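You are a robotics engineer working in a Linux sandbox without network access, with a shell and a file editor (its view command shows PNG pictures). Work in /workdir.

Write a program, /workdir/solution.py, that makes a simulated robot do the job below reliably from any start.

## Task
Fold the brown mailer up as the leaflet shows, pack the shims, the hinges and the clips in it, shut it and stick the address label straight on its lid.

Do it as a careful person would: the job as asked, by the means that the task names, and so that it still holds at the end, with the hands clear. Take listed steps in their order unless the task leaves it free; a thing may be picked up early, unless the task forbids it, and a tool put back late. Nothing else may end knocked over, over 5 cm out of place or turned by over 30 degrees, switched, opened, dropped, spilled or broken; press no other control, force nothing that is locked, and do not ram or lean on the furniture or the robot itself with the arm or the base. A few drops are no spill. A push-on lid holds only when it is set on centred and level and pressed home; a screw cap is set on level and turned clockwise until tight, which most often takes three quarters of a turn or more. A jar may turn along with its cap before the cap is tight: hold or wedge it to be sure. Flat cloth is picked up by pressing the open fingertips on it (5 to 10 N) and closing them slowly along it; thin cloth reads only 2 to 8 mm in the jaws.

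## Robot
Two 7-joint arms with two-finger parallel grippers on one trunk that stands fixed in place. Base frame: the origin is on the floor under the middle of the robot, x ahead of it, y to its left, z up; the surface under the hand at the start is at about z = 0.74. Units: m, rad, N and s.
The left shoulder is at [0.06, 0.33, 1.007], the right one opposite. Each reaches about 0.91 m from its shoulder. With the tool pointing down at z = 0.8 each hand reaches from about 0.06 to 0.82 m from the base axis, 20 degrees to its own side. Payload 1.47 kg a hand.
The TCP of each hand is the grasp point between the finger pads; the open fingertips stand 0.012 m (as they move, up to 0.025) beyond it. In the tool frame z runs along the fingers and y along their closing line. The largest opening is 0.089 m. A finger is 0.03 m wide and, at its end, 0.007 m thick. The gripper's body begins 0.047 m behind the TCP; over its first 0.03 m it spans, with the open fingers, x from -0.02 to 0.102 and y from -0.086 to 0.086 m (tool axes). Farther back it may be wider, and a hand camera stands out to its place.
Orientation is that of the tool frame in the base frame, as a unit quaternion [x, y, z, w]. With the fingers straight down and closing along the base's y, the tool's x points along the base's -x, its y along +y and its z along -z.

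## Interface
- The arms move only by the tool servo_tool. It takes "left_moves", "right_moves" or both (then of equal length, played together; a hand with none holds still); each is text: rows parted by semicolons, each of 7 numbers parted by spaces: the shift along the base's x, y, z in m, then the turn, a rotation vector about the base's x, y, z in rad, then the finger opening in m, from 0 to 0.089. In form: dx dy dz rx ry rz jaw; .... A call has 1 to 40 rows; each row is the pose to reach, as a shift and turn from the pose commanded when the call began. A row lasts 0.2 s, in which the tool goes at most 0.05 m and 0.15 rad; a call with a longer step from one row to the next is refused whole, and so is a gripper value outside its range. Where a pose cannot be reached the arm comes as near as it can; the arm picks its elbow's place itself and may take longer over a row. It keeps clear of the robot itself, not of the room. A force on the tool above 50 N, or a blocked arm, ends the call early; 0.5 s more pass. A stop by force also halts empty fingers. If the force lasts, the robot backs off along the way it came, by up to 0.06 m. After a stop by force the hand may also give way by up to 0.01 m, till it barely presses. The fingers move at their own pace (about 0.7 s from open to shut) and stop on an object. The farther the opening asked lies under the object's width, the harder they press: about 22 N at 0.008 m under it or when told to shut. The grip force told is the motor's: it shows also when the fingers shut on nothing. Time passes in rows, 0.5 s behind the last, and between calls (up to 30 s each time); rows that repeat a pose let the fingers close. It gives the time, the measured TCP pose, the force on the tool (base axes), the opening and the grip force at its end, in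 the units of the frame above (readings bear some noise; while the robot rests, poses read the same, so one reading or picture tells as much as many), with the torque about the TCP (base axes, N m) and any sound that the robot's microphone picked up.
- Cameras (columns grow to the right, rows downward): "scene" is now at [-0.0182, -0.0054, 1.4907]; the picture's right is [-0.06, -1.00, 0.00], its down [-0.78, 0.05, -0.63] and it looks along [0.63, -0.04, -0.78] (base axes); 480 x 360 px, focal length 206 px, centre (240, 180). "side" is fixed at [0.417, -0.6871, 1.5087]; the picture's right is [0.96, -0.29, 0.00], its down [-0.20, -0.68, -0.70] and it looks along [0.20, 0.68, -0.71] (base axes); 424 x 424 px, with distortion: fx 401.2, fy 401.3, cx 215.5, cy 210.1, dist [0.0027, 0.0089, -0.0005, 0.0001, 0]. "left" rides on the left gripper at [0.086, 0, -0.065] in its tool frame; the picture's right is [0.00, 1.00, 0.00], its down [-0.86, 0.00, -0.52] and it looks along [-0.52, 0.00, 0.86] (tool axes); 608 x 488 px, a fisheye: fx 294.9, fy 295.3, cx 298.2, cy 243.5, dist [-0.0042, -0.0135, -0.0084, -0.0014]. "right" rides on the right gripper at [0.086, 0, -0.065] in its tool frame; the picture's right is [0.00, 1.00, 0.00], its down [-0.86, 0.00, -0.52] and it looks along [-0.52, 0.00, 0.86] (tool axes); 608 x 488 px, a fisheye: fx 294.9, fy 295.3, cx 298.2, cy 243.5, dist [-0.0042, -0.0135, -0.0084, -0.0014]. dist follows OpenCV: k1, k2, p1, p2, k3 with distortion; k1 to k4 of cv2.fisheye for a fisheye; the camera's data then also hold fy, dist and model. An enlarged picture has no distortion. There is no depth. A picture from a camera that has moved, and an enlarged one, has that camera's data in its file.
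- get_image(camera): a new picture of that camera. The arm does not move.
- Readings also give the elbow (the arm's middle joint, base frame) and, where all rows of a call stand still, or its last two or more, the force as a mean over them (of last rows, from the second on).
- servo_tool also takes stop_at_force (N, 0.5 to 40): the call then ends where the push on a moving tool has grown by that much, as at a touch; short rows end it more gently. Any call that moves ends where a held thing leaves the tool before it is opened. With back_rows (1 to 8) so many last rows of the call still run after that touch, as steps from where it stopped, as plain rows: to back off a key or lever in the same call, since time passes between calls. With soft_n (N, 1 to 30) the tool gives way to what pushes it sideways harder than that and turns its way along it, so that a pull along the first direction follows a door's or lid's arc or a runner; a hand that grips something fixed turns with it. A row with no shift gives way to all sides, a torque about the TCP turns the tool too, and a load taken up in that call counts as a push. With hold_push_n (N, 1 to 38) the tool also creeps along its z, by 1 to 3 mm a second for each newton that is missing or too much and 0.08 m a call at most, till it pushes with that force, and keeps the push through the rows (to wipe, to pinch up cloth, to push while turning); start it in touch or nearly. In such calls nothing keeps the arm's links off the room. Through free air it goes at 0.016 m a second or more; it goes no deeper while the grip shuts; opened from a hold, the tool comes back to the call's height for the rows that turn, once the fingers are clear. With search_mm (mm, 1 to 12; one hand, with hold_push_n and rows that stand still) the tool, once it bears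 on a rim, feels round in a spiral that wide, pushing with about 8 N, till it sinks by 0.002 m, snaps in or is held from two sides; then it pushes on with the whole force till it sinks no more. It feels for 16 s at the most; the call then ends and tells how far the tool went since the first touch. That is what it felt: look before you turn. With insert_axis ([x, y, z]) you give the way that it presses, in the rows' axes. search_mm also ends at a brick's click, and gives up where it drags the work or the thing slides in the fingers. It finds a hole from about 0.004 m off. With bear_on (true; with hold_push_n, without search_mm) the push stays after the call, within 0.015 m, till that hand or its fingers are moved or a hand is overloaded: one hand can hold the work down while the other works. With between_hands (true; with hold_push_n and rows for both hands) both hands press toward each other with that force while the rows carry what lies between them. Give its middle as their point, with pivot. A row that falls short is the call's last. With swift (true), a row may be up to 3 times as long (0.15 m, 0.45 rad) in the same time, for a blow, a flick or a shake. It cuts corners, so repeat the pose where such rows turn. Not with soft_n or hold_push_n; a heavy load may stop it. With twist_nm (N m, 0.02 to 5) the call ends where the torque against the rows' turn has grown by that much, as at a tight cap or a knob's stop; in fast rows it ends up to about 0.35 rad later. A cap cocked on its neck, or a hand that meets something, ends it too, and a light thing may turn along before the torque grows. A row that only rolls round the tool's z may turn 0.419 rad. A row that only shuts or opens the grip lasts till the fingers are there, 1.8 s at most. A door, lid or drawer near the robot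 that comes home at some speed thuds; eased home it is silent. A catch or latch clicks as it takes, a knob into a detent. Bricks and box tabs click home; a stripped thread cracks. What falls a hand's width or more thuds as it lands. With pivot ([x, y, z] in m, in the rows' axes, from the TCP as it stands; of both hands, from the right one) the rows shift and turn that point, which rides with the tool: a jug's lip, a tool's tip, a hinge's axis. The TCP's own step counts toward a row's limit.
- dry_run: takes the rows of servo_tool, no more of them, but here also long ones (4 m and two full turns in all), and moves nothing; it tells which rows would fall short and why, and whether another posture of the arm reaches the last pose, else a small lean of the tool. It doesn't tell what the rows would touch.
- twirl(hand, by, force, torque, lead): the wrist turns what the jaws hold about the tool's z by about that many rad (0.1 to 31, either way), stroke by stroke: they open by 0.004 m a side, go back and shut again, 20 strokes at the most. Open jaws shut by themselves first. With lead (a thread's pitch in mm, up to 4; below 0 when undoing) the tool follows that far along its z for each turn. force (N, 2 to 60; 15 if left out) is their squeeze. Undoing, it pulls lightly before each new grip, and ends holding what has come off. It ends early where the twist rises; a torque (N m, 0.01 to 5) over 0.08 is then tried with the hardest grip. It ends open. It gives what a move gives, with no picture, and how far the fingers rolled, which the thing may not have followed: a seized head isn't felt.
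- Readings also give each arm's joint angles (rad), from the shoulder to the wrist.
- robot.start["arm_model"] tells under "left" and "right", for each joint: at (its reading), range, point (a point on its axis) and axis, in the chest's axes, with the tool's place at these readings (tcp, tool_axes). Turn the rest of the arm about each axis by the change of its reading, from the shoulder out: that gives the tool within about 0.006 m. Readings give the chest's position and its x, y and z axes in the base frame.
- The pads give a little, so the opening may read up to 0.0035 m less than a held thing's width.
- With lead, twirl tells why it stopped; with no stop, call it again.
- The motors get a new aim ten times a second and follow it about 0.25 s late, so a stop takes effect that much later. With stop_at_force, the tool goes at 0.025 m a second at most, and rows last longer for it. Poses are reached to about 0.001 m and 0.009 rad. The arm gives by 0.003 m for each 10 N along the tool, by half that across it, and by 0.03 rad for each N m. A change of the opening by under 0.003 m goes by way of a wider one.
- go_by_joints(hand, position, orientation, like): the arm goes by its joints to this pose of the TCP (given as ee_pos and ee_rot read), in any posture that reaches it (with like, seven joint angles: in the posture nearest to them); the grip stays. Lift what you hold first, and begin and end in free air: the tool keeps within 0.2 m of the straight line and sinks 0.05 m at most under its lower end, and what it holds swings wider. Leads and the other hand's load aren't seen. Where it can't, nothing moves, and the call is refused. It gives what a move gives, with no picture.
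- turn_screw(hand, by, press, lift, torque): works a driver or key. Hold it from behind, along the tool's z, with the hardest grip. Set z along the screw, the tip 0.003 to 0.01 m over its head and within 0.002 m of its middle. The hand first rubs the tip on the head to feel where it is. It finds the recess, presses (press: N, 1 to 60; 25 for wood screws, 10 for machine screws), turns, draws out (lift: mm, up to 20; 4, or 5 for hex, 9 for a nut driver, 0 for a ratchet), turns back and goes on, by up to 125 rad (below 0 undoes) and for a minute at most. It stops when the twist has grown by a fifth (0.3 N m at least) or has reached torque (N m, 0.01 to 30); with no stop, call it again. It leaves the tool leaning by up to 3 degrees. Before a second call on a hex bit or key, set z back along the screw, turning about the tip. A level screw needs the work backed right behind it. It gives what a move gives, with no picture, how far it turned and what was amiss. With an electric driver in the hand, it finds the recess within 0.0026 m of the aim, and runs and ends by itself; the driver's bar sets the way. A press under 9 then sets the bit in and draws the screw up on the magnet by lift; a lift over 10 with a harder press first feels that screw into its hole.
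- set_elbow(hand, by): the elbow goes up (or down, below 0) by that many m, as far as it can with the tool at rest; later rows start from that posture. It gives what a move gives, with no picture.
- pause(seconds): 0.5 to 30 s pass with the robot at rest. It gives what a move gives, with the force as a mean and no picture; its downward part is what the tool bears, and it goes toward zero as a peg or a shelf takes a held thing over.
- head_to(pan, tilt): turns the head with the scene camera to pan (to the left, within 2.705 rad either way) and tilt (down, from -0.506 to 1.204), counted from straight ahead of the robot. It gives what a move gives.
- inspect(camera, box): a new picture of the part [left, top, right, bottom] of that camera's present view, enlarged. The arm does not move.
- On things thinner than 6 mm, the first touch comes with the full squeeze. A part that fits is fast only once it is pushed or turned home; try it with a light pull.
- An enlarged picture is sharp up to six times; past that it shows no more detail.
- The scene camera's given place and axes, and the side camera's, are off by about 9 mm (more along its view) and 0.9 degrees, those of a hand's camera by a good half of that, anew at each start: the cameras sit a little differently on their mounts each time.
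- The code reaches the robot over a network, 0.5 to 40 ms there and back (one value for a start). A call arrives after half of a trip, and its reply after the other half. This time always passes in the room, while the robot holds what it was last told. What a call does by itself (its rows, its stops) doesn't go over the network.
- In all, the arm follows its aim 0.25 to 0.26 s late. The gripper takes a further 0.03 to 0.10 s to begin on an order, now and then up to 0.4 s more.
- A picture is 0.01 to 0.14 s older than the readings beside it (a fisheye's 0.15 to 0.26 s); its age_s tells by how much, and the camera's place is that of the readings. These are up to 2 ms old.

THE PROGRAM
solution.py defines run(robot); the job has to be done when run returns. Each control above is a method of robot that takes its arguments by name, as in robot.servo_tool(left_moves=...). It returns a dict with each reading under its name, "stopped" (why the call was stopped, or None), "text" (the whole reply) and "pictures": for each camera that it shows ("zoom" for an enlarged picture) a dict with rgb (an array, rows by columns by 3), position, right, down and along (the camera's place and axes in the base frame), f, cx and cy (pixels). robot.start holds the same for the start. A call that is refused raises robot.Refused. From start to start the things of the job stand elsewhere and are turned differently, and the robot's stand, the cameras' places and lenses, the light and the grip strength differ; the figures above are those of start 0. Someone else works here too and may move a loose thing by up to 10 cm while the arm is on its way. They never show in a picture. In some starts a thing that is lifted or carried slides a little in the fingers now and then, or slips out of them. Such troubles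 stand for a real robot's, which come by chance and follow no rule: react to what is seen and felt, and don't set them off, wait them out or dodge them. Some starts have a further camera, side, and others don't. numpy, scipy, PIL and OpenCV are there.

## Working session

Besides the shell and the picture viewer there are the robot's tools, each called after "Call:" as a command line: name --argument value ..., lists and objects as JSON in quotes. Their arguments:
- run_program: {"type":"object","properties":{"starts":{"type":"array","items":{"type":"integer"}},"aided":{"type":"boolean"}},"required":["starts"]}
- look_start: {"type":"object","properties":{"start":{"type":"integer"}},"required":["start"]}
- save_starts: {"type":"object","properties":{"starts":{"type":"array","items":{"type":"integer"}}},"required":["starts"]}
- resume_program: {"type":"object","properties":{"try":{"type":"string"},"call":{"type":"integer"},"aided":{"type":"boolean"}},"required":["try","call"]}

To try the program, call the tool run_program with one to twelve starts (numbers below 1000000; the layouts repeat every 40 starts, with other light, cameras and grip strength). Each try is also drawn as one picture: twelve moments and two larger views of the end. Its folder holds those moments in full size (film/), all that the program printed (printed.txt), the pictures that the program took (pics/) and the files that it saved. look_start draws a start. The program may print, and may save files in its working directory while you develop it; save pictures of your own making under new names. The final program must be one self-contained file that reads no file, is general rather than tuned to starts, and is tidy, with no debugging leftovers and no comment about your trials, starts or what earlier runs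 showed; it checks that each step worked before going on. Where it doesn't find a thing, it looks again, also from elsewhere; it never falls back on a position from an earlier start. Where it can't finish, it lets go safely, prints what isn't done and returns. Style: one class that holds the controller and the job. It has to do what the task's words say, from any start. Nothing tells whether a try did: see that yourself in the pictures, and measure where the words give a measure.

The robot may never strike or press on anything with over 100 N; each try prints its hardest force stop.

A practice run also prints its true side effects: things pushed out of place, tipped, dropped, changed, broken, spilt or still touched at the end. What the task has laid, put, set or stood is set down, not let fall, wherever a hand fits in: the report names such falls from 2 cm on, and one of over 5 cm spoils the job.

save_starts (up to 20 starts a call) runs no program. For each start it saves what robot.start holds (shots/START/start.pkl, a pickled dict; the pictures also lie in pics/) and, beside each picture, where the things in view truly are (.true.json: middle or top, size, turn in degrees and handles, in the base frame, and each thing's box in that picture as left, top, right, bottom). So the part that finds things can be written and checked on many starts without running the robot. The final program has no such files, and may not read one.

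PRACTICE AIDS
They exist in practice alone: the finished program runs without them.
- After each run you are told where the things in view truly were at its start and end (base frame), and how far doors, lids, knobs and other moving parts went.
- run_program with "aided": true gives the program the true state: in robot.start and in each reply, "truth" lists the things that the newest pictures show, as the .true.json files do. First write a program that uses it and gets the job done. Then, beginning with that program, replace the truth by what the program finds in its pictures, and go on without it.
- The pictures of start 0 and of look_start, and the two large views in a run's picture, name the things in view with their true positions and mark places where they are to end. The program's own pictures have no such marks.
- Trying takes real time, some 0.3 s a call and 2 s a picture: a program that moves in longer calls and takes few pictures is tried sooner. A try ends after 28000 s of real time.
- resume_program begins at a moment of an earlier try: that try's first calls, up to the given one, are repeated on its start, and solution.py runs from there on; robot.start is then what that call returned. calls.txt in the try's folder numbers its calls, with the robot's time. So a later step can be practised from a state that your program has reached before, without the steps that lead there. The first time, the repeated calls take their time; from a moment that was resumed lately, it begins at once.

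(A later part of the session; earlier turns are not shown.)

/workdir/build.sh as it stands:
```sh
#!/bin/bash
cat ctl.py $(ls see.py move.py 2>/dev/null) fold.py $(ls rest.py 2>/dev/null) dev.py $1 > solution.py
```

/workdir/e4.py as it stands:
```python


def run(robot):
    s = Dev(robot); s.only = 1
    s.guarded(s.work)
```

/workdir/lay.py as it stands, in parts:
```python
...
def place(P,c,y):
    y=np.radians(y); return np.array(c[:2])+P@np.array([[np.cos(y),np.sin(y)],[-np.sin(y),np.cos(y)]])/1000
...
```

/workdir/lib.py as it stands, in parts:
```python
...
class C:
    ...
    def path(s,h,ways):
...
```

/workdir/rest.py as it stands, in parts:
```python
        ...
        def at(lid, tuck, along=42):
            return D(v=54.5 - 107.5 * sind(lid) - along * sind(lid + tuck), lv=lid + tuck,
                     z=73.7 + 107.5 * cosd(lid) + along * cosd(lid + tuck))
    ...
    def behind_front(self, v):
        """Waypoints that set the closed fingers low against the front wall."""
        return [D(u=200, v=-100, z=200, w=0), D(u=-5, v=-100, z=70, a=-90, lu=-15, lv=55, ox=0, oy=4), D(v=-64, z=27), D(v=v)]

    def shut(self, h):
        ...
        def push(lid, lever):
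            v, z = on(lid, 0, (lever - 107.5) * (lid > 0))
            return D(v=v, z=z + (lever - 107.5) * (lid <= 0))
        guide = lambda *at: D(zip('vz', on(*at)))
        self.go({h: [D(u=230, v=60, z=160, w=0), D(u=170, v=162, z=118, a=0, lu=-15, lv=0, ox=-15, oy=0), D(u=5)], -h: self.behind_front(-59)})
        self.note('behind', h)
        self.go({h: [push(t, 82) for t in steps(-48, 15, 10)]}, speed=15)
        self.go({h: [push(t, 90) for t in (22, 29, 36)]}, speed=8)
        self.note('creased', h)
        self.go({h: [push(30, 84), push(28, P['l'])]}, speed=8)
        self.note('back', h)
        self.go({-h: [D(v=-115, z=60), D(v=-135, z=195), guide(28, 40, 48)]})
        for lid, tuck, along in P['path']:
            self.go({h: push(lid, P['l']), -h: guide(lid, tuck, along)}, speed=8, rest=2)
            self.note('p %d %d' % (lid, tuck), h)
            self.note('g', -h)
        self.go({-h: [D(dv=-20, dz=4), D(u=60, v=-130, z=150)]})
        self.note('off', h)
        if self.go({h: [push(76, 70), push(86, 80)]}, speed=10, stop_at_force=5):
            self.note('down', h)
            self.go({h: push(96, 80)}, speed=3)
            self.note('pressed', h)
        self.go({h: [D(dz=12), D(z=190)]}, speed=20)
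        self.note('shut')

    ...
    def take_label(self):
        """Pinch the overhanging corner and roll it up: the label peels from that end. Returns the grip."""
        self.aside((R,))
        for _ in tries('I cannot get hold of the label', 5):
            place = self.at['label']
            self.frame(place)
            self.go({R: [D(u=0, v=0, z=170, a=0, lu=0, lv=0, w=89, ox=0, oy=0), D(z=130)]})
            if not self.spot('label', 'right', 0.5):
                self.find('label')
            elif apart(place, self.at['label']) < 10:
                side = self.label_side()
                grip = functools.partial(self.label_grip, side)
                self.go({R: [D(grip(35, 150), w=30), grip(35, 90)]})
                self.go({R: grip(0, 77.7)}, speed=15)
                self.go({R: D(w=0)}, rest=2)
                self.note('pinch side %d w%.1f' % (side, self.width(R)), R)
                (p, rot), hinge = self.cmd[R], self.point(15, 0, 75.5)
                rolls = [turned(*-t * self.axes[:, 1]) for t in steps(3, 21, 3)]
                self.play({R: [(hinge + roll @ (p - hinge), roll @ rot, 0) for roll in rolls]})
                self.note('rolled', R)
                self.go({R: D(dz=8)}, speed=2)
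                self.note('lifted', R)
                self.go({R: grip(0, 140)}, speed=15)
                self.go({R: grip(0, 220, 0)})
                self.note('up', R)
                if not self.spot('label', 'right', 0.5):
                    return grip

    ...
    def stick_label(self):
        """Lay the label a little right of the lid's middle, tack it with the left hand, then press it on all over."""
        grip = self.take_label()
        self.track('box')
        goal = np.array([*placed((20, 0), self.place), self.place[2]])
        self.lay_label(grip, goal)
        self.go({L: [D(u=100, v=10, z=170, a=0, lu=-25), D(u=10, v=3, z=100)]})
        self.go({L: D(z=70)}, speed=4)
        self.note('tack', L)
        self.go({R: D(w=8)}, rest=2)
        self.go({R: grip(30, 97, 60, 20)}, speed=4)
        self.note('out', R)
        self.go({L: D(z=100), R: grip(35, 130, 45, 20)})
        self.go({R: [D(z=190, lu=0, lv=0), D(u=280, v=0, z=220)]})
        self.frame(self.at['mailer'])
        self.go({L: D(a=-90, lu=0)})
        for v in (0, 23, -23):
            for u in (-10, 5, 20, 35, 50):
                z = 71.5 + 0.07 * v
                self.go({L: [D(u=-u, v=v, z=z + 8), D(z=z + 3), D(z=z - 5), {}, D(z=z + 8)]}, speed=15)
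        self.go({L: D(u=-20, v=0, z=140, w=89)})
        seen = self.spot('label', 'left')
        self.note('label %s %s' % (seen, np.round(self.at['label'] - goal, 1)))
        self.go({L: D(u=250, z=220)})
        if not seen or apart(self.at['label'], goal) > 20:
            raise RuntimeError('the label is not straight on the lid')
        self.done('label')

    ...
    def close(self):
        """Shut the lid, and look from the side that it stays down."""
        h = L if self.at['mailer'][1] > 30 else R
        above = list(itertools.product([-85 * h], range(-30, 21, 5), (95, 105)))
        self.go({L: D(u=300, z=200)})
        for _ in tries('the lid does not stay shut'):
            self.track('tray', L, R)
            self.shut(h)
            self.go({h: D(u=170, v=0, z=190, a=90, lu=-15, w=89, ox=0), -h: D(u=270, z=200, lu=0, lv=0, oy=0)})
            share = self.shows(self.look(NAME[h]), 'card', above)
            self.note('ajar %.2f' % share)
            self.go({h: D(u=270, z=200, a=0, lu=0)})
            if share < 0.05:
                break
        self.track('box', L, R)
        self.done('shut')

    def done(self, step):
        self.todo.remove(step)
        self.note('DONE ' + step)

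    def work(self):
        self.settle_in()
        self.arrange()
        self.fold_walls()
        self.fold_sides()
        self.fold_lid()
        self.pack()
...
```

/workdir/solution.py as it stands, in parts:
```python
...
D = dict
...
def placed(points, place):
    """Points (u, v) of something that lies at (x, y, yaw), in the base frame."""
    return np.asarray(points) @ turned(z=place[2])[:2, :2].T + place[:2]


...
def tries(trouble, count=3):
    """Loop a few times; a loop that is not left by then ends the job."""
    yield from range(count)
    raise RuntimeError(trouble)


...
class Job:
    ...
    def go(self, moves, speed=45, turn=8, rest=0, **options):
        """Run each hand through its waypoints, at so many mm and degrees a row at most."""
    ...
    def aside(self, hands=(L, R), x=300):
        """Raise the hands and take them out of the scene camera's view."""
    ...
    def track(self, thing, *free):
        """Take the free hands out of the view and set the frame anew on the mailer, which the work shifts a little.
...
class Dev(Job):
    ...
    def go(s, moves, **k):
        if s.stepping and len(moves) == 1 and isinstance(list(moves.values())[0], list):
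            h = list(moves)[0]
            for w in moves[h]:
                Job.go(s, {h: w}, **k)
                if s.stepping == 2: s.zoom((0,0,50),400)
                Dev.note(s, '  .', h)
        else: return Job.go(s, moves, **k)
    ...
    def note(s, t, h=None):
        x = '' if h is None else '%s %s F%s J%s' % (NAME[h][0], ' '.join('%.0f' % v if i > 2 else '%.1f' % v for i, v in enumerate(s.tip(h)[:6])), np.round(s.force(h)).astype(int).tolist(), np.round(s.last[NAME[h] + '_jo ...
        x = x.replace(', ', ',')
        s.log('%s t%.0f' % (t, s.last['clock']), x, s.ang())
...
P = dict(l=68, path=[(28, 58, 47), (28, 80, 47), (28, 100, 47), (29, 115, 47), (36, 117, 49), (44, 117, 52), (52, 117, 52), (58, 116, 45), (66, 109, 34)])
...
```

```bash
cd /workdir && cat see.py fold.py dev.py final.py; cat sh.sh lg.sh; cat res.py
```

```text
    # ------------------------------------------------------------ pictures

    def project(self, picture, points):
        """The pixels at which a picture shows these points of the base frame."""
        mount = self.mount[picture['camera']]
        axes = np.array([picture['right'], picture['down'], picture['along']])
        q = ((points - 1000 * np.array(picture['position'])) @ axes.T - mount[:3]) @ turned(*mount[3:])
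        if picture.get('model') == 'fisheye':
            r = np.hypot(q[..., :1], q[..., 1:2]) + 1e-9
            t = np.arctan2(r, q[..., 2:])
            flat = q[..., :2] / r * t * np.polyval([*picture['dist'][::-1], 1], np.minimum(t, 1.2) ** 2)
        else:
            flat = q[..., :2] / np.maximum(q[..., 2:], 1)
        return flat * [picture['f'], picture.get('fy', picture['f'])] + [picture['cx'], picture['cy']]

    def from_above(self, picture, image, z, outside=np.nan):
        """An image laid onto the table's map, at height z."""
        return sampled(image, self.project(picture, np.dstack([GRID, np.full(GRID.shape[:2], TABLE + z)])), outside)

    def develop(self, picture, camera):
        """Add each pixel's hue and whiteness. A camera's first picture of table and card gives its colour cast."""
        picture = D(picture, camera=camera)
        light = np.log(np.float32(picture['rgb']) + 4)
        if camera not in self.grey:
            seen = self.from_above(picture, light, 0)[(abs(GRID - (620, -50)) < (200, 480)).all(-1)]
            seen = seen[seen.min(1) > np.log(50)]
            warm = seen[:, 0] - seen[:, 2]
            grey = np.median(seen[warm < np.quantile(warm, 0.4)], 0)
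            self.grey[camera] = grey + np.median(seen[warm > np.quantile(warm, 0.88), 0]) - grey[0]
        light -= self.grey[camera]
        picture['hue'] = light[..., ::2] - light[..., 1:2]
        picture['white'] = np.clip((np.exp(light.min(-1)) - 0.65) / 0.3, 0, 1)
        picture['lit'] = picture['rgb'].max(-1) > 22
        return picture

    def tint(self, picture, thing):
        """How much each pixel has the thing's colour, from 0 to 1."""
        if thing == 'label':
            return np.float32(picture['white'])
        r, b = HUE.get(thing, HUE['card'])
        like = (picture['hue'] @ (r, b) - 1.3 * abs(picture['hue'] @ (b, -r))) / (r * r + b * b)
        return np.float32(np.clip(like, 0, 1) * picture['lit'])

    def likeness(self, picture, thing):
        """The thing's tint, with the print and the glare on it filled in."""
        like = self.tint(picture, thing)
        if thing in PACKETS:
            like = np.maximum(like, 0.7 * picture['white'])
        if thing in (*PACKETS, 'label'):
            rims = cv2.findContours(np.uint8(like > 0.5), cv2.RETR_EXTERNAL, cv2.CHAIN_APPROX_SIMPLE)[0]
            inside = cv2.erode(cv2.drawContours(np.zeros(like.shape, np.uint8), rims, -1, 1, -1), np.ones((3, 3)))
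            like = np.maximum(like, 0.7 * inside)
        return np.float32(like)

    def search(self, picture, thing, near=None):
        """The place at which the thing's outline best covers its colour, anywhere or within reach of a place."""
        like = self.from_above(picture, self.likeness(picture, thing), SIZE[thing][3] - 3 * (thing in PACKETS), 0.4) - 0.4
        n = int(np.linalg.norm(outline(thing), axis=1).max() / CELL) + 7
        like = np.pad(like, n)
        middle, reach = ((650, 0), (420, 850)) if near is None else (near[:2], 150)
        allowed = (abs(GRID - middle) < reach).all(-1)
        best = -np.inf, None
        for yaw in range(-180, 180 if thing == 'blank' else 0, 5):
            shape = drawn([placed(outline(thing), np.array([0, 0, yaw]))], (2 * n + 1,) * 2, -n * CELL)
            score = cv2.matchTemplate(like, np.float32(2.0 * shape - grown(shape, 20)), cv2.TM_CCORR) * allowed
            if score.max() > best[0]:
                best = score.max(), np.array([*GRID[np.unravel_index(score.argmax(), score.shape)], yaw])
        return best[1]

    def rim(self, picture, thing, pose):
        """Points along the thing's silhouette, in its own frame, and the way that it runs at each."""
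        flat, (low, high) = outline(thing), SIZE[thing][2:]
        if thing in OUTLINE:
            eye = pose[1].T @ (1000 * np.array(picture['position']) - pose[0])
            sides = [(a, b, low if (b - a) @ (eye[1] - a[1], a[0] - eye[0]) < 0 else high) for a, b in zip(flat, np.roll(flat, -1, 0))]
            sides = [(np.append(a, z), np.append(b, z)) for a, b, z in sides]
        else:
            corners = np.array([(*p, z) for p in flat for z in (low, high)])
            seen = (corners @ pose[1].T + pose[0] - 1000 * np.array(picture['position']))
            seen = seen @ np.array([picture['right'], picture['down'], picture['along']]).T
            hull = corners[cv2.convexHull(np.float32(seen[:, :2] / seen[:, 2:]), clockwise=True, returnPoints=False)[:, 0]]
            sides = zip(hull, np.roll(hull, -1, 0))
        points = [(a + (b - a) * s / length, (b - a) / length) for a, b in sides for length in [np.linalg.norm(b - a)]
                  if length > 9 for s in steps(4, length - 4, 4)]
        return np.array([p for p in points if thing not in PART or PART[thing](*p[0][:2])]).transpose(1, 0, 2)

    def edges(self, picture, thing, pose, reach):
        """For points on the silhouette, the nearest edge within so many pixels: points, pixels, normals, share found."""
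        points, ways = self.rim(picture, thing, pose)
        pixels, ahead = (self.project(picture, p @ pose[1].T + pose[0]) for p in (points, points + ways))
        normals = (ahead - pixels)[:, ::-1] * (-1, 1)
        normals /= np.linalg.norm(normals, axis=1, keepdims=True)
        shifts = np.arange(-reach - 3, reach + 3.1, 0.5)
        if thing not in picture:
            picture[thing] = self.likeness(picture, thing)
        line = sampled(picture[thing], pixels[:, None] + shifts[:, None] * normals[:, None])
        windows = np.lib.stride_tricks.sliding_window_view(line, 13, 1)
        inner, outer = windows[..., :3].mean(-1), windows[..., -3:].mean(-1)
        step = np.nan_to_num(windows[..., :6].mean(-1) - windows[..., 7:].mean(-1), nan=-1)
        best = np.arange(len(points)), (step - 0.1 * abs(shifts[6:-6]) / reach).argmax(1)
        inner, outer, step = inner[best], outer[best], step[best]
        good = (step > 0.3) & (inner > 0.55) & (outer < 0.35)
        shift = shifts[6:-6][best[1]] + 6.5 * ((windows[best].mean(1) - outer) / np.maximum(inner - outer, 0.1) - 0.5) - 0.3
        return points[good], (pixels + shift[:, None] * normals)[good], normals[good], good.mean()

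    def misses(self, picture, edges, pose):
        points, pixels, normals, _ = edges
        return ((self.project(picture, points @ pose[1].T + pose[0]) - pixels) * normals).sum(1)

    def fit(self, picture, thing, guess):
        """Move the guess until the silhouette lies on the picture's edges; also tells the share of it that does."""
        for pixels in (16, 8, 4, 2):
            edges = self.edges(picture, thing, standing(guess), pixels)
            guess = least_squares(lambda x: np.append(self.misses(picture, edges, standing(x)), 0.05 * (x - guess)),
                                  guess, loss='cauchy', f_scale=pixels / 3, x_scale='jac').x
        return guess, edges[3]

    def calibrate(self, pictures, near):
        """Find how the cameras truly sit on their mounts, from pictures of the flat blank."""
        places = [self.fit(p, 'blank', self.search(p, 'blank', near))[0] for p in pictures]
        x = np.concatenate([places[0], *self.mount.values()])
        doubt = np.concatenate([[100] * 3] + [np.repeat([6, 0.6] if c == 'scene' else [3.5, 0.35], 3) for c in self.mount])
        for reach in (6, 3, 1.5):
            edges = [self.edges(p, 'blank', standing(at), reach) for p, at in zip(pictures, places)]
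            def misses(x):
                self.mount.update(zip(self.mount, x[3:].reshape(-1, 6)))
                return np.concatenate([self.misses(p, e, standing(x)) for p, e in zip(pictures, edges)])
            for loss in ('linear', 'cauchy')[reach < 6:]:
                x = least_squares(lambda x: np.append(misses(x), np.repeat(x[3:] / doubt[3:], 4)), x, loss=loss, f_scale=reach / 2, x_scale=doubt).x
            error = np.median(abs(misses(x)))
            places = [x[:3]] * len(pictures)
        return x[:3], error

    def look(self, camera, place=None, span=700):
        """A new picture; from the scene camera also one enlarged to so many mm round a place."""
        if place is None:
            self.last = self.robot.pause(seconds=0.5)
            return self.develop(self.robot.get_image(camera=camera)['pictures'][camera], camera)
        middle = np.array([place[0], place[1], TABLE + 30])
        pixel, beside = self.project(self.view, np.array([middle, middle + np.multiply(self.view['right'], span / 2)]))
        half, size = (beside - pixel)[0] * np.array([1, 0.75]), self.view['rgb'].shape[1::-1]
        pixel = np.clip(pixel, half, size - half)
        box = np.round([*pixel - half, *pixel + half]).astype(int).tolist()
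        return self.develop(self.robot.inspect(camera=camera, box=box)['pictures']['zoom'], camera)

    def spot(self, thing, camera='scene', least=0.7):
        """Look for a thing round its last place, and note where it is if it is seen."""
        near = self.at[thing]
        if camera == 'scene':
            picture = self.look(camera, placed((0, 85), near), 720) if thing == 'blank' else self.look(camera, near, 460)
        else:
            picture = self.look(camera)
        place, share = self.fit(picture, thing, self.search(picture, thing, near))
        self.seen(thing, place, share)
        if share > least:
            self.at[thing] = place
        return share > least

    def find(self, thing, hands=(L, R)):
        """Search the whole table for a thing; where it doesn't show, move the arms and search again."""
        for x in (300, 420, 200):
            self.aside(hands, x)
            if x != 300 or self.last['clock'] != self.view['clock']:
                self.overview()
            self.at[thing] = self.search(self.view, thing)
            if self.spot(thing, least=0.4 if thing == 'blank' else 0.75):
                return
        raise RuntimeError('I cannot see the ' + thing)

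    def overview(self):
        self.view = D(self.look('scene'), clock=self.last['clock'])

    def track(self, thing, *free):
        """Take the free hands out of the view and set the frame anew on the mailer, which the work shifts a little.
        Returns how far it has moved."""
        before = self.at['mailer']
        for out in tries('I cannot see the mailer'):
            for h in free:
                self.rise(h, 100 + 60 * out)
            if free:
                self.go({h: D(u=max(self.tip(h)[0], 270 + 40 * out)) for h in free})
            self.picture = self.look('scene', before, (640 if thing == 'strips' else 460) + 120 * out)
            place, share = self.fit(self.picture, thing, before)
            if share < 0.7:
                guess = self.search(self.picture, thing, before)
                guess[2] = wrap(guess[2], before[2] - 90, 180)
                place, share = max((place, share), self.fit(self.picture, thing, guess), key=lambda fit: fit[1])
            self.seen(thing, place, share)
            if share > (0.35 if thing == 'strips' else 0.5):
                self.at['mailer'] = place
                self.frame(place)
                return apart(before, place)

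    def shows(self, picture, thing, points):
        """The share of these points (u, v, z) at which the picture has the thing's colour."""
        pixels = self.project(picture, np.array([self.point(*p) for p in points]))
        return np.mean(sampled(self.tint(picture, thing), pixels[None], 0) > 0.5)

    def settle_in(self):
        """Map the table, and calibrate all cameras on the blank."""
        self.last = self.robot.head_to(pan=0, tilt=0.9)
        self.aside()
        self.overview()
        self.find('blank')
        pictures = [self.look('scene', placed((0, 85), self.at['blank']))]
        x, y = placed((0, 85), self.at['blank'])
        self.frame((min(x, 620), np.clip(y, -120, 120), -90))
        for a, u in ((50, 130), (-60, 170), (-160, 130)):
            self.go({h: D(u=u, v=0, z=240, a=a, lu=0, lv=0, w=89, ox=0, oy=0) for h in NAME})
            pictures += [self.look(camera) for camera in NAME.values()]
        self.at['blank'], error = self.calibrate(pictures, self.at['blank'])
        if error > 0.5:
            raise RuntimeError('the cameras disagree about the blank')
        hue = self.from_above(self.view, cv2.blur(self.view['hue'], (3, 3)), 0)
        hidden = grown(drawn([placed(BLANK, self.at['blank'])]), 30) & (GRID[..., 0] > max(self.at['blank'][0], x))
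        self.table = drawn([largest((abs(hue) < 0.06).all(-1) | hidden)])
        self.leaflet = drawn([largest(self.table & (self.from_above(self.view, self.view['white'], 0) > 0.3))])

    # ------------------------------------------------------------ pressing and lifting card

    def deeper(self, h, u, v, depth):
        """The aim that presses straight down: a loaded arm gives way outward from its shoulder."""
        d = self.axes.T @ (np.append(SHOULDER[h], TABLE) - self.point(h * u, v, 0))
        d = d[:2] / np.linalg.norm(d[:2]) * 0.43 * depth
        return D(u=u + h * d[0], v=v + d[1])

    def press(self, h, **at):
        """Hold the flat card down with the open fingertips."""
        z = 3 + 15 * sind(abs(at.get('lu', 0)))
        self.go({h: [D(z=max(self.tip(h)[2], 45)), D({'lu': 0, 'lv': 0, 'w': 89, **at}, ox=0, oy=0), D(z=z + 20)]})
        self.pressing[h] = at['u'], at['v']
        self.go({h: [D(z=z + 3), D(z=z), D(self.deeper(h, *self.pressing[h], 6), z=z - 6)]}, speed=5)
        self.press_again(h)

    def press_again(self, h):
        self.bear(h, *self.pressing[h], 28)
        self.note('press', h)

    def let_go(self, h, z=60):
        del self.pressing[h]
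        at = self.tip(h)
        self.go({h: [D(u=at[0], v=at[1], z=at[2] + 1), D(dz=4), D(dz=10), D(z=z)]}, speed=20)

    def bear(self, h, u, v, force, lowest=-20):
        """Push straight down at a place until the hand bears that force or has come that low."""
        for _ in range(12):
            at = self.tip(h)
            down = min((force - self.force(h)[2]) / 2.3, at[2] - lowest, 6)
            if down < 1:
                break
            aim = self.deeper(h, u, v, down * (self.force(h)[2] > 3))
            self.go({h: D(du=aim['u'] - at[0], dv=aim['v'] - at[1], dz=-down)}, speed=4)

    def follow(self, h, path, **options):
        """Run a path whose u, v, z count from its first point, which is where the hand aims now."""
        self.go({h: [{**{k: x for k, x in b.items() if k not in 'uvz'}, **{'d' + k: b[k] - a[k] for k in 'uvz' if k in b}}
                     for a, b in zip(path, path[1:])]}, **options)
< truncated lines 258-331 >
...e(65, 0)]})
        self.crease_hard(h, 40, 1, 6.5)
        self.go({h: [slide(170, 45)] + [arc(t) for t in steps(134, 100, 9) ] + [arc(t) for t in steps(94, 76, 4.5)] + [D(u=200)]})

    def raise_front(self, h):
        def arc(t):
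            if t < 90:
                return D(v=-55.5 - 72 * cosd(t), z=max(72 * sind(t) - 12, 3), lv=np.interp(t, [30, 70], [15, 0]))
            return D(v=-55.5 - 64 * cosd(t), z=64 * sind(t) + 2)
        self.go({h: [D(u=130, v=-140, z=100, a=-150, lu=0), D(u=-65, v=-140, z=60, a=-180, lu=0, lv=15, w=0, ox=-15, oy=0), D(z=24), D(z=15), D(z=11)]
                 + [arc(t) for t in steps(20, 138, 8)]})
        self.crease_hard(h, -65, -1, -6)
        self.go({h: [arc(t) for t in (126, 116, 108, 100, 94, 88, 82, 76)] + [D(v=-110, z=100)]})

    def fold_back_ear(self, h):
        """Sweep the ear round its crease from under the lid's wing, almost flat onto its wall."""
        at = lambda u, v, z, out=0, fore=16, a=-90: D(u=u, v=v, z=z, lu=-out, lv=fore, a=a)
        self.go({h: [D(at(200, 95, 80, 30, -10, -170), w=0, ox=15, oy=0), at(135, 92, 14, 50, -10, -170), at(135, 54, 14, 50, -10, -170),
                     at(129, 38, 15, 50, -8, -170), at(120, 27, 17, 50, -4, -170), at(111, 21, 19, 48, 5, -165),
                     at(105, 20, 18, 28, 18, -125), at(98, 20, 14), at(56, 22, 10), at(40, 38, 10, 0, 23)]})
        self.note('ear', h)
        self.go({h: [at(46, 26, 10, 0, 18), at(60, 20, 10), at(88, 18, 11), at(114, 18, 12, 5), at(170, 10, 90, 5, 10)]})
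        self.note('ear rest')

    def stand_back_wall(self, h):
        """Push the lid's wing forward and ease it back: the wall then rests as upright as it can."""
        self.go({h: [D(u=215, v=60, z=120, a=-90, lu=-66, lv=0, w=0, ox=0, oy=0), D(u=195, v=160), D(u=132), D(v=100, z=130), D(v=58, z=135)]})
        self.note('stood', h)
        self.go({h: D(v=98, z=133)}, speed=8)
        self.go({h: [D(u=200, v=105)]})
        self.note('stood rest')

    def fold_front_ear(self, h):
        at = lambda u, v, z, fore=0: D(u=u, v=v, z=z, lu=-18, lv=fore)
        self.go({h: [D(at(190, -110, 90), a=-180, w=0, ox=0, oy=0), at(135, -108, 12, 15), at(135, -68, 12, 15), at(130, -46, 12, 15),
                     at(118, -29, 13, 12), at(106, -20, 13), at(90, -19, 11), at(56, -19, 10), at(44, -30, 10, -5)]})
        self.note('ear', h)
        self.go({h: [at(50, -20, 9), at(90, -19, 10), at(116, -19, 12), at(170, -19, 80)]})
        self.note('ear rest')

    def pinch_ears(self, h):
        """Pinch the tips of both ears, and hold the blank down by them."""
        self.go({h: [D(u=205, v=-10, z=100, lu=0, w=44, ox=0, oy=0), D(a=-180, lv=6), D(u=102, v=0), D(z=20), D(u=95.5, w=30), D(w=0)]}, rest=1)
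        self.note('pinch %.1f' % self.width(h), h)
        if not 1.5 < self.width(h) < 8:
            raise RuntimeError('the ears are not in the jaws')
        self.bear(h, 95.5, 0, 12, self.tip(h)[2] - 5)
        self.note('bearing', h)

    def side_edge(self, k):
        """Where the hand leads a rising side, from flat (k = 0) to upright with its top turned in (k = 4)."""
        outer, top = (np.interp(k, range(5), x) for x in ([4, 10, 30, 60, 88], [1, 6, 20, 35, 45]))
        both = outer + top
        r = 78 - np.interp(both, [40, 90, 130], [0, 8, 18])
        way = D(u=98.3 + 72 * cosd(outer) + r * cosd(both),
                z=72 * sind(outer) + r * sind(both) - np.interp(both, [5, 40, 90, 110], [0, 10, 5, 0]))
        if k <= 2:
            return D(way, lv=np.interp(both, [5, 40], [-9.3, 0]))
        t = k / 2 - 1
        w = 52 + 23 * t
        return D(way, v=29 * (1 - t), a=-90 - 90 * t, lu=-18 * t, lv=7 * t, w=w, ox=15 * (1 - t), oy=w / 2 + 3.3 * (1 + t))

    def raise_side(self, h):
        """Swing a side most of the way up, turning the hand so that its jaws will straddle the wall."""
        self.peel(h, (250.5, 0), (1, 0), -90, 52, 150, 1)
        self.follow(h, [self.side_edge(k) for k in steps(0, 2, 0.25)])
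        self.note('up', h)
        self.go({h: [self.side_edge(k / 3) for k in (7, 8, 9, 10)]})
        self.note('half', h)

    def tip_over(self, h):
        """Bring the side upright and start its inner wall down between the long walls."""
        self.go({h: [self.side_edge(11 / 3), self.side_edge(4), D(u=54, z=84, w=58, oy=29)]})
        self.note('over', h)
        for _ in tries('a side does not fit between the walls', 4):
            if self.go({h: D(u=56, v=0, z=52, w=46, lu=-10, oy=23)}, speed=25, stop_at_force=9):
                break
            self.note('caught', h)
            self.go({h: D(u=54, v=3, dz=2), -h: D(dv=-1.5)})
        self.note('between', h)

    def roll_in(self, h):
        """Squeeze the inner wall's foot over its slots. Where its tabs stick on the floor, rock the hand to drag it up."""
        at = lambda u, z, w, lean=0: D(u=u, v=0, z=z, w=w, lu=-lean, oy=w / 2)
        self.go({h: [at(62, 36, 40, 7), at(63, 24, 38, 6), at(64, 11, 37, 5)]}, speed=25)
        self.note('low w%.1f' % self.width(h), h)
        for _ in tries('a side does not roll in', 4):
            self.go({h: [at(74, 11, 27, 3), at(82, 12, 17, 1), at(94.5, 13, 0)]}, speed=5, rest=2)
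            self.note('squeezed w%.1f' % self.width(h), h)
            if self.width(h) > 13:
                self.go({h: [at(92, 16, 0, 9), at(94.5, 13, 0)]}, turn=3, rest=2)
                self.note('rocked w%.1f' % self.width(h), h)
            if 6.5 < self.width(h) < 13:
                break
            self.go({h: at(64, 11, 37, 5)}, speed=8)

    def latch(self, h):
        """Bear down on a rolled side with the palm till both tabs click; where they don't, squeeze and rock it, and bear again."""
        self.clicks = 0
        for _ in tries('the tabs do not click home', 4):
            self.go({h: D(w=7.5, oy=0)}, rest=2)
            u = self.tip(h)[0] + 1
            for depth in (7, 12, 16, 19, 22, 25, 28, 31):
                self.go({h: D(self.deeper(h, u + 0.2 * depth, 0, depth), z=9 - depth)}, speed=4, rest=1)
                self.note('palm w%.1f c%d' % (self.width(h), self.clicks), h)
                u += np.clip(0.4 * self.force(h)[0], -2, 2)
                if self.force(h)[2] > (30 if self.clicks >= 2 else 37):
                    break
            at = self.tip(h)
            self.go({h: D(self.deeper(h, at[0], at[1], 4), z=at[2] - 4, w=0)})
            self.note('rolled', h)
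            if self.clicks >= 2:
                break
            self.go({h: [D(u=at[0], v=at[1], z=13), D(lu=-5), D(lu=0)]}, turn=3)

    def unhand(self, h, z=100):
        """Open the jaws round a wall and lift them off it."""
        at = self.tip(h)
        self.go({h: [D(u=at[0], v=at[1], z=at[2] + 1), D(w=26), D(z=z, dv=(at[2] - z) * np.tan(np.radians(at[5])))]})


class Counted:
    def __init__(s, robot): s.r = robot; s.n = 0; s.start = robot.start; s.Refused = robot.Refused
    def __getattr__(s, k):
        def f(**a):
            s.n += 1
            return getattr(s.r, k)(**a)
        return f


class Dev(Job):
    cams = {}
    def __init__(s, robot):
        Job.__init__(s, Counted(robot)); s.states = {}
    def mark(s, name):
        s.log('## %s call %d' % (name, s.robot.n))
        s.states[name] = dict(n=s.robot.n, clock=s.last['clock'], **{k: __import__('copy').deepcopy(getattr(s, k)) for k in ('at', 'jaw', 'cmd', 'offset', 'pressing', 'todo', 'place')})
    def dump(s):
        import pickle
        view = {k: v for k, v in s.view.items() if k not in ('hue', 'white', 'lit', 'rgb', *SIZE)}
        pickle.dump(dict(mount=s.mount, grey=s.grey, kept=s.kept, states=s.states, view=view, table=getattr(s, 'table', 0), leaflet=getattr(s, 'leaflet', 0)), open('kept.pkl', 'wb'))
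    def restore(s, blobs):
        import pickle, zlib, base64
        all = [pickle.loads(zlib.decompress(base64.b64decode(b))) for b in blobs]
        d = min(all, key=lambda d: sum(np.linalg.norm(d['cmd'][h][0] - s.pose(h)[0]) for h in NAME))
        s.robot.n = d.pop('n'); d.pop('clock')
        s.__dict__.update(d); s.frame(s.place); s.view['rgb'] = np.zeros((360, 480, 3))
    def log(s, *a):
        with open('log.txt', 'a') as f: print(*a, file=f)
    def seen(s, thing, place, share):
        n = dict(blank='brown mailer', strips='brown mailer', tray='brown mailer', box='brown mailer', label='address label').get(thing, thing)
        try: t = s.true_place(n); e = '%s err %.1f %.1f %.1f' % (t.round().astype(int).tolist(), *(place - t)[:2], wrap(place[2] - t[2], -90, 180))
        except KeyError: e = str(place.round(1).tolist())
        s.log('   see', thing, '%.2f' % share, e)
    kept = []
    def look(s, *a):
        p = Job.look(s, *a)
        if 'mailer' in s.at:
            s.kept.append(dict({k: v for k, v in p.items() if k not in ('hue', 'white', 'lit')}, truth=s.last.get('truth'), at=dict(s.at), t=s.last['clock']))
        return p
    def heard(s, why, short):
        snd = [l for l in s.last['text'].split('\n') if l.strip() and not l.startswith(('stop', 'clock','left_','right_','chest','head pan','left joints','right joints','truth'))]
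        if snd or why or short: s.log('   !', [x[:60] for x in snd], why[:70], short[60:220])
    stepping = False
    only = ()
    def go(s, moves, **k):
        if s.stepping and len(moves) == 1 and isinstance(list(moves.values())[0], list):
            h = list(moves)[0]
            for w in moves[h]:
                Job.go(s, {h: w}, **k)
                if s.stepping == 2: s.zoom((0,0,50),400)
                Dev.note(s, '  .', h)
        else: return Job.go(s, moves, **k)
    def T(s): return {t['name']: t for t in s.last.get('truth', [])}
    def ang(s):
        out = []
        for n, t in s.T().items():
            if n == 'brown mailer':
                d = s.axes.T @ (1000*np.array(t['centre']) - s.origin)
                out.append('b(%.0f,%.0f y%.0f t%s)' % (*d[:2], wrap(t['yaw'] - s.place[2]), t['tilt']))
            elif 'mailer' in n and abs(t.get('now', 0)) > 2.5 and not (s.only and abs(t['now'] - 90) < 2.5 and 'lid' not in n and 'tuck' not in n):
                out.append(''.join(w[:2] if w in ('inner', 'outer', 'top', 'wing', 'lid', 'tuck') else w[0].upper() for w in n.split()[2:] if w != 'wall') + '=%.0f' % t['now'])
        t = s.T().get('address label')
        if t and s.todo == ['label']: out = out[:1] + ['label', str(np.round(s.axes.T @ (1000*np.array(t['centre']) - s.origin)).astype(int).tolist()), 'y%.0f t%s' % (wrap(t['yaw'] - s.place[2]), t['tilt'])]
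        return ' '.join(out)
    def note(s, t, h=None):
        x = '' if h is None else '%s %s F%s J%s' % (NAME[h][0], ' '.join('%.0f' % v if i > 2 else '%.1f' % v for i, v in enumerate(s.tip(h)[:6])), np.round(s.force(h)).astype(int).tolist(), np.round(s.last[NAME[h] + '_joint angles'][4:], 1).tolist())
        x = x.replace(', ', ',')
        s.log('%s t%.0f' % (t, s.last['clock']), x, s.ang())
    def zoom(s, pt, size, cam='side'):
        if cam not in s.cams: s.cams[cam] = s.robot.start['pictures'].get(cam) or s.robot.get_image(camera=cam)['pictures'][cam]
        d = s.cams[cam]
        q = np.array([d['right'], d['down'], d['along']]) @ (s.point(*pt) / 1000 - np.array(d['position']))
        x, y = d['f']*q[0]/q[2] + d['cx'], d['f']*q[1]/q[2] + d['cy']; w = d['f']*size/2000/q[2]
        s.last = {**s.last, 'truth': s.robot.inspect(camera=cam, box=np.clip([x-w, y-w, x+w, y+w], 0, list(d['rgb'].shape[1::-1])*2).astype(int).tolist()).get('truth', [])}
    def guarded(s, *steps):
        import traceback
        try:
            for f in steps: f()
        except Exception as e:
            s.log([f'{f.name}:{f.lineno}' for f in traceback.extract_tb(e.__traceback__)], repr(e)[:250]); s.note('FAIL', L); s.note('FAIL', R); print('FAIL', s.todo, str(e)[:100])
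        s.dump()
    def true_frame(s):
        T = s.T(); m = T['brown mailer']; c = 1000*np.array(m['centre'][:2]); a = m['yaw']
        K = {'inner wall': 212.5, 'wall top': 173.8, 'outer wall': 134.4}; A = [(0, 0)]; B = [c]
        for h in NAME:
            for k, u in K.items():
                t = T.get('brown mailer %s %s' % (NAME[h], k))
                if t and t['centre'][2] < 0.7435: A.append((h*u, 0)); B.append(1000*np.array(t['centre'][:2]))
        A = np.array(A, float); B = np.array(B)
        if len(A) > 3:
            a0, b0 = A - A.mean(0), B - B.mean(0)
            a = np.degrees(np.arctan2((a0[:, 0]*b0[:, 1] - a0[:, 1]*b0[:, 0]).sum(), (a0*b0).sum()))
            c = B.mean(0) - turned(z=a)[:2, :2] @ A.mean(0)
        s.frame((*c, a))
    def true_place(s, n):
        t = s.T()[n]; return np.array([1000*t['centre'][0], 1000*t['centre'][1], t['yaw']])


def marked(name):
    def f(s, *a):
        s.mark(name + ''.join(NAME[x][0] if x in (L, R) and x is not True else '' for x in a if isinstance(x, int)))
        return getattr(Job, name)(s, *a)
    setattr(Dev, name, f)
for name in ('fold_walls', 'raise_back', 'fold_back_ear', 'raise_front', 'fold_front_ear', 'fold_sides', 'raise_side', 'fold_lid', 'crease_tuck', 'pack', 'close', 'stick_label'): marked(name)
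"""Builds the tidy solution.py"""
import re
HEAD = '''"""Fold the mailer, pack the shims, hinges and clips in it, shut it and stick the address label on its lid.

Lengths are in mm and angles in degrees. The hands are led by waypoints in the frame of the thing that they work on:
u runs outward on the hand's own side, v away from the robot and z up from the table. A waypoint also holds the
hand's turn a, its leans lu and lv, its opening w, and the point (ox, oy) of the fingertips that is led.
A key with a leading d is a step from the waypoint before.
"""
'''
text = HEAD + ''.join(open(f).read() for f in ('ctl.py', 'see.py', 'move.py', 'fold.py', 'rest.py'))
text = ''.join(l for l in text.splitlines(True) if not re.match(r'\s*self\.(note|seen|heard)\(', l))
text = re.sub(r'\n{3,}(?=    )', '\n\n', text)
text = re.sub(r'(?<=[^\n])\n(    # -----)', r'\n\n\1', text)
open('solution.py', 'w').write(text.rstrip() + '\n\n\ndef run(robot):\n    Job(robot).run()\n')
#!/bin/bash
for d in runs/$1*; do sed -E 's/ [LR](liwi|to|in)=[0-9]+//g; s/ J\[[^]]*\]//; s/ t[0-9]+ / /' $d/log.txt | cut -c1-${W:-130}; done
#!/bin/bash
# lg.sh RUN [n] [grep]: tail of the logs of a run
for d in runs/$1*; do echo "== $d"; grep -E "${3:-.}" $d/log.txt | tail -${2:-12} | cut -c1-${W:-190}; done
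"""res.py driver.py STAGE RUN... : build solution.py with the states of these runs at that stage embedded"""
import sys, pickle, zlib, base64, subprocess
drv, stage, runs = sys.argv[1], sys.argv[2], sys.argv[3:]
blobs = []
for r in runs:
    k = pickle.load(open('runs/%s/kept.pkl' % r, 'rb'))
    d = dict(k['states'][stage], **{x: k[x] for x in ('mount', 'grey', 'view', 'table', 'leaflet')})
    print(r, 'call', d['n'], 'clock', d['clock'])
    blobs.append(base64.b64encode(zlib.compress(pickle.dumps(d))).decode())
subprocess.run(['./build.sh', drv])
open('solution.py', 'a').write('\nBLOBS = %r\n' % blobs)
```

```bash
cd /workdir && cat ed.py && cat > tmp/p90.py <<'EOF'
import sys; sys.path.insert(0, '.')
from ed import *
f = 'rest.py'
s = open(f).read()
a = s.index("        self.go({h: [push(30, 84), push(28, P['l'])]}, speed=8)")
b = s.index("            self.note('down', h)")
s = s[:a] + '''        self.go({h: [push(30, 84), push(28, 68)]}, speed=8)
        self.note('back', h)
        self.go({-h: [D(v=-115, z=60), D(v=-135, z=195), guide(28, 40, 48)]})
        both = lambda *path: {h: [push(at[0], 68) for at in path], -h: [guide(*at) for at in path]}
        self.go(both((28, 58, 47), (28, 80, 47), (28, 100, 47), (29, 115, 47), (36, 117, 49)), speed=8, rest=1)
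        self.note('tucked', -h)
        inside = self.go(both((44, 117, 52), (52, 117, 52), (58, 116, 45), (66, 109, 34)), speed=8, stop_at_force=15)
        self.note('inside %s' % inside, -h)
        self.go({-h: [D(dv=-20, dz=4), D(u=60, v=-130, z=150)]})
        self.note('off', h)
        if inside and self.go({h: [push(76, 70), push(86, 80)]}, speed=10, stop_at_force=5):
''' + s[b:]
s = s.replace('''        self.track('box', L, R)
        self.done('shut')
''', '''        self.done('shut')

    def push_out(self, h):
        """Push the shut box away from the robot, so that the right arm has room to lay the label."""
        self.track('box', L, R)
        self.go({h: self.behind_front(-62)})
        self.go({h: [D(v=max(515 - self.place[0], -62)), D(dv=-15)]}, speed=12)
        self.go({h: [D(z=120), D(u=200, v=-60, z=200, lu=0, lv=0, oy=0)]})
        self.at['mailer'] = np.array([*placed((0, max(570 - self.place[0], 0)), self.place), self.place[2]])
        self.aside()
        self.track('box')
''')
s = s.replace('''        self.aside((R,))
        for _ in tries('I cannot get hold''', '''        for _ in tries('I cannot get hold''')
s = s.replace('''        grip = self.take_label()
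''', '''        self.push_out(R if self.at['mailer'][1] > 30 else L)
        grip = self.take_label()
''')
open(f, 'w').write(s)
EOF
python3 tmp/p90.py && ./build.sh e4.py && python3 -c "import ast;ast.parse(open('solution.py').read())" && grep -n "P\[" solution.py
```

```text
def sub(f,*pairs):
    s=open(f).read()
    for a,b in zip(pairs[::2],pairs[1::2]):
        assert s.count(a)==1,(f,a,s.count(a))
        s=s.replace(a,b)
    open(f,'w').write(s)
def cut(f,a,b,new):
    s=open(f).read(); i=s.index(a); j=s.index(b,i) if b else len(s)
    open(f,'w').write(s[:i]+new+s[j:])
```

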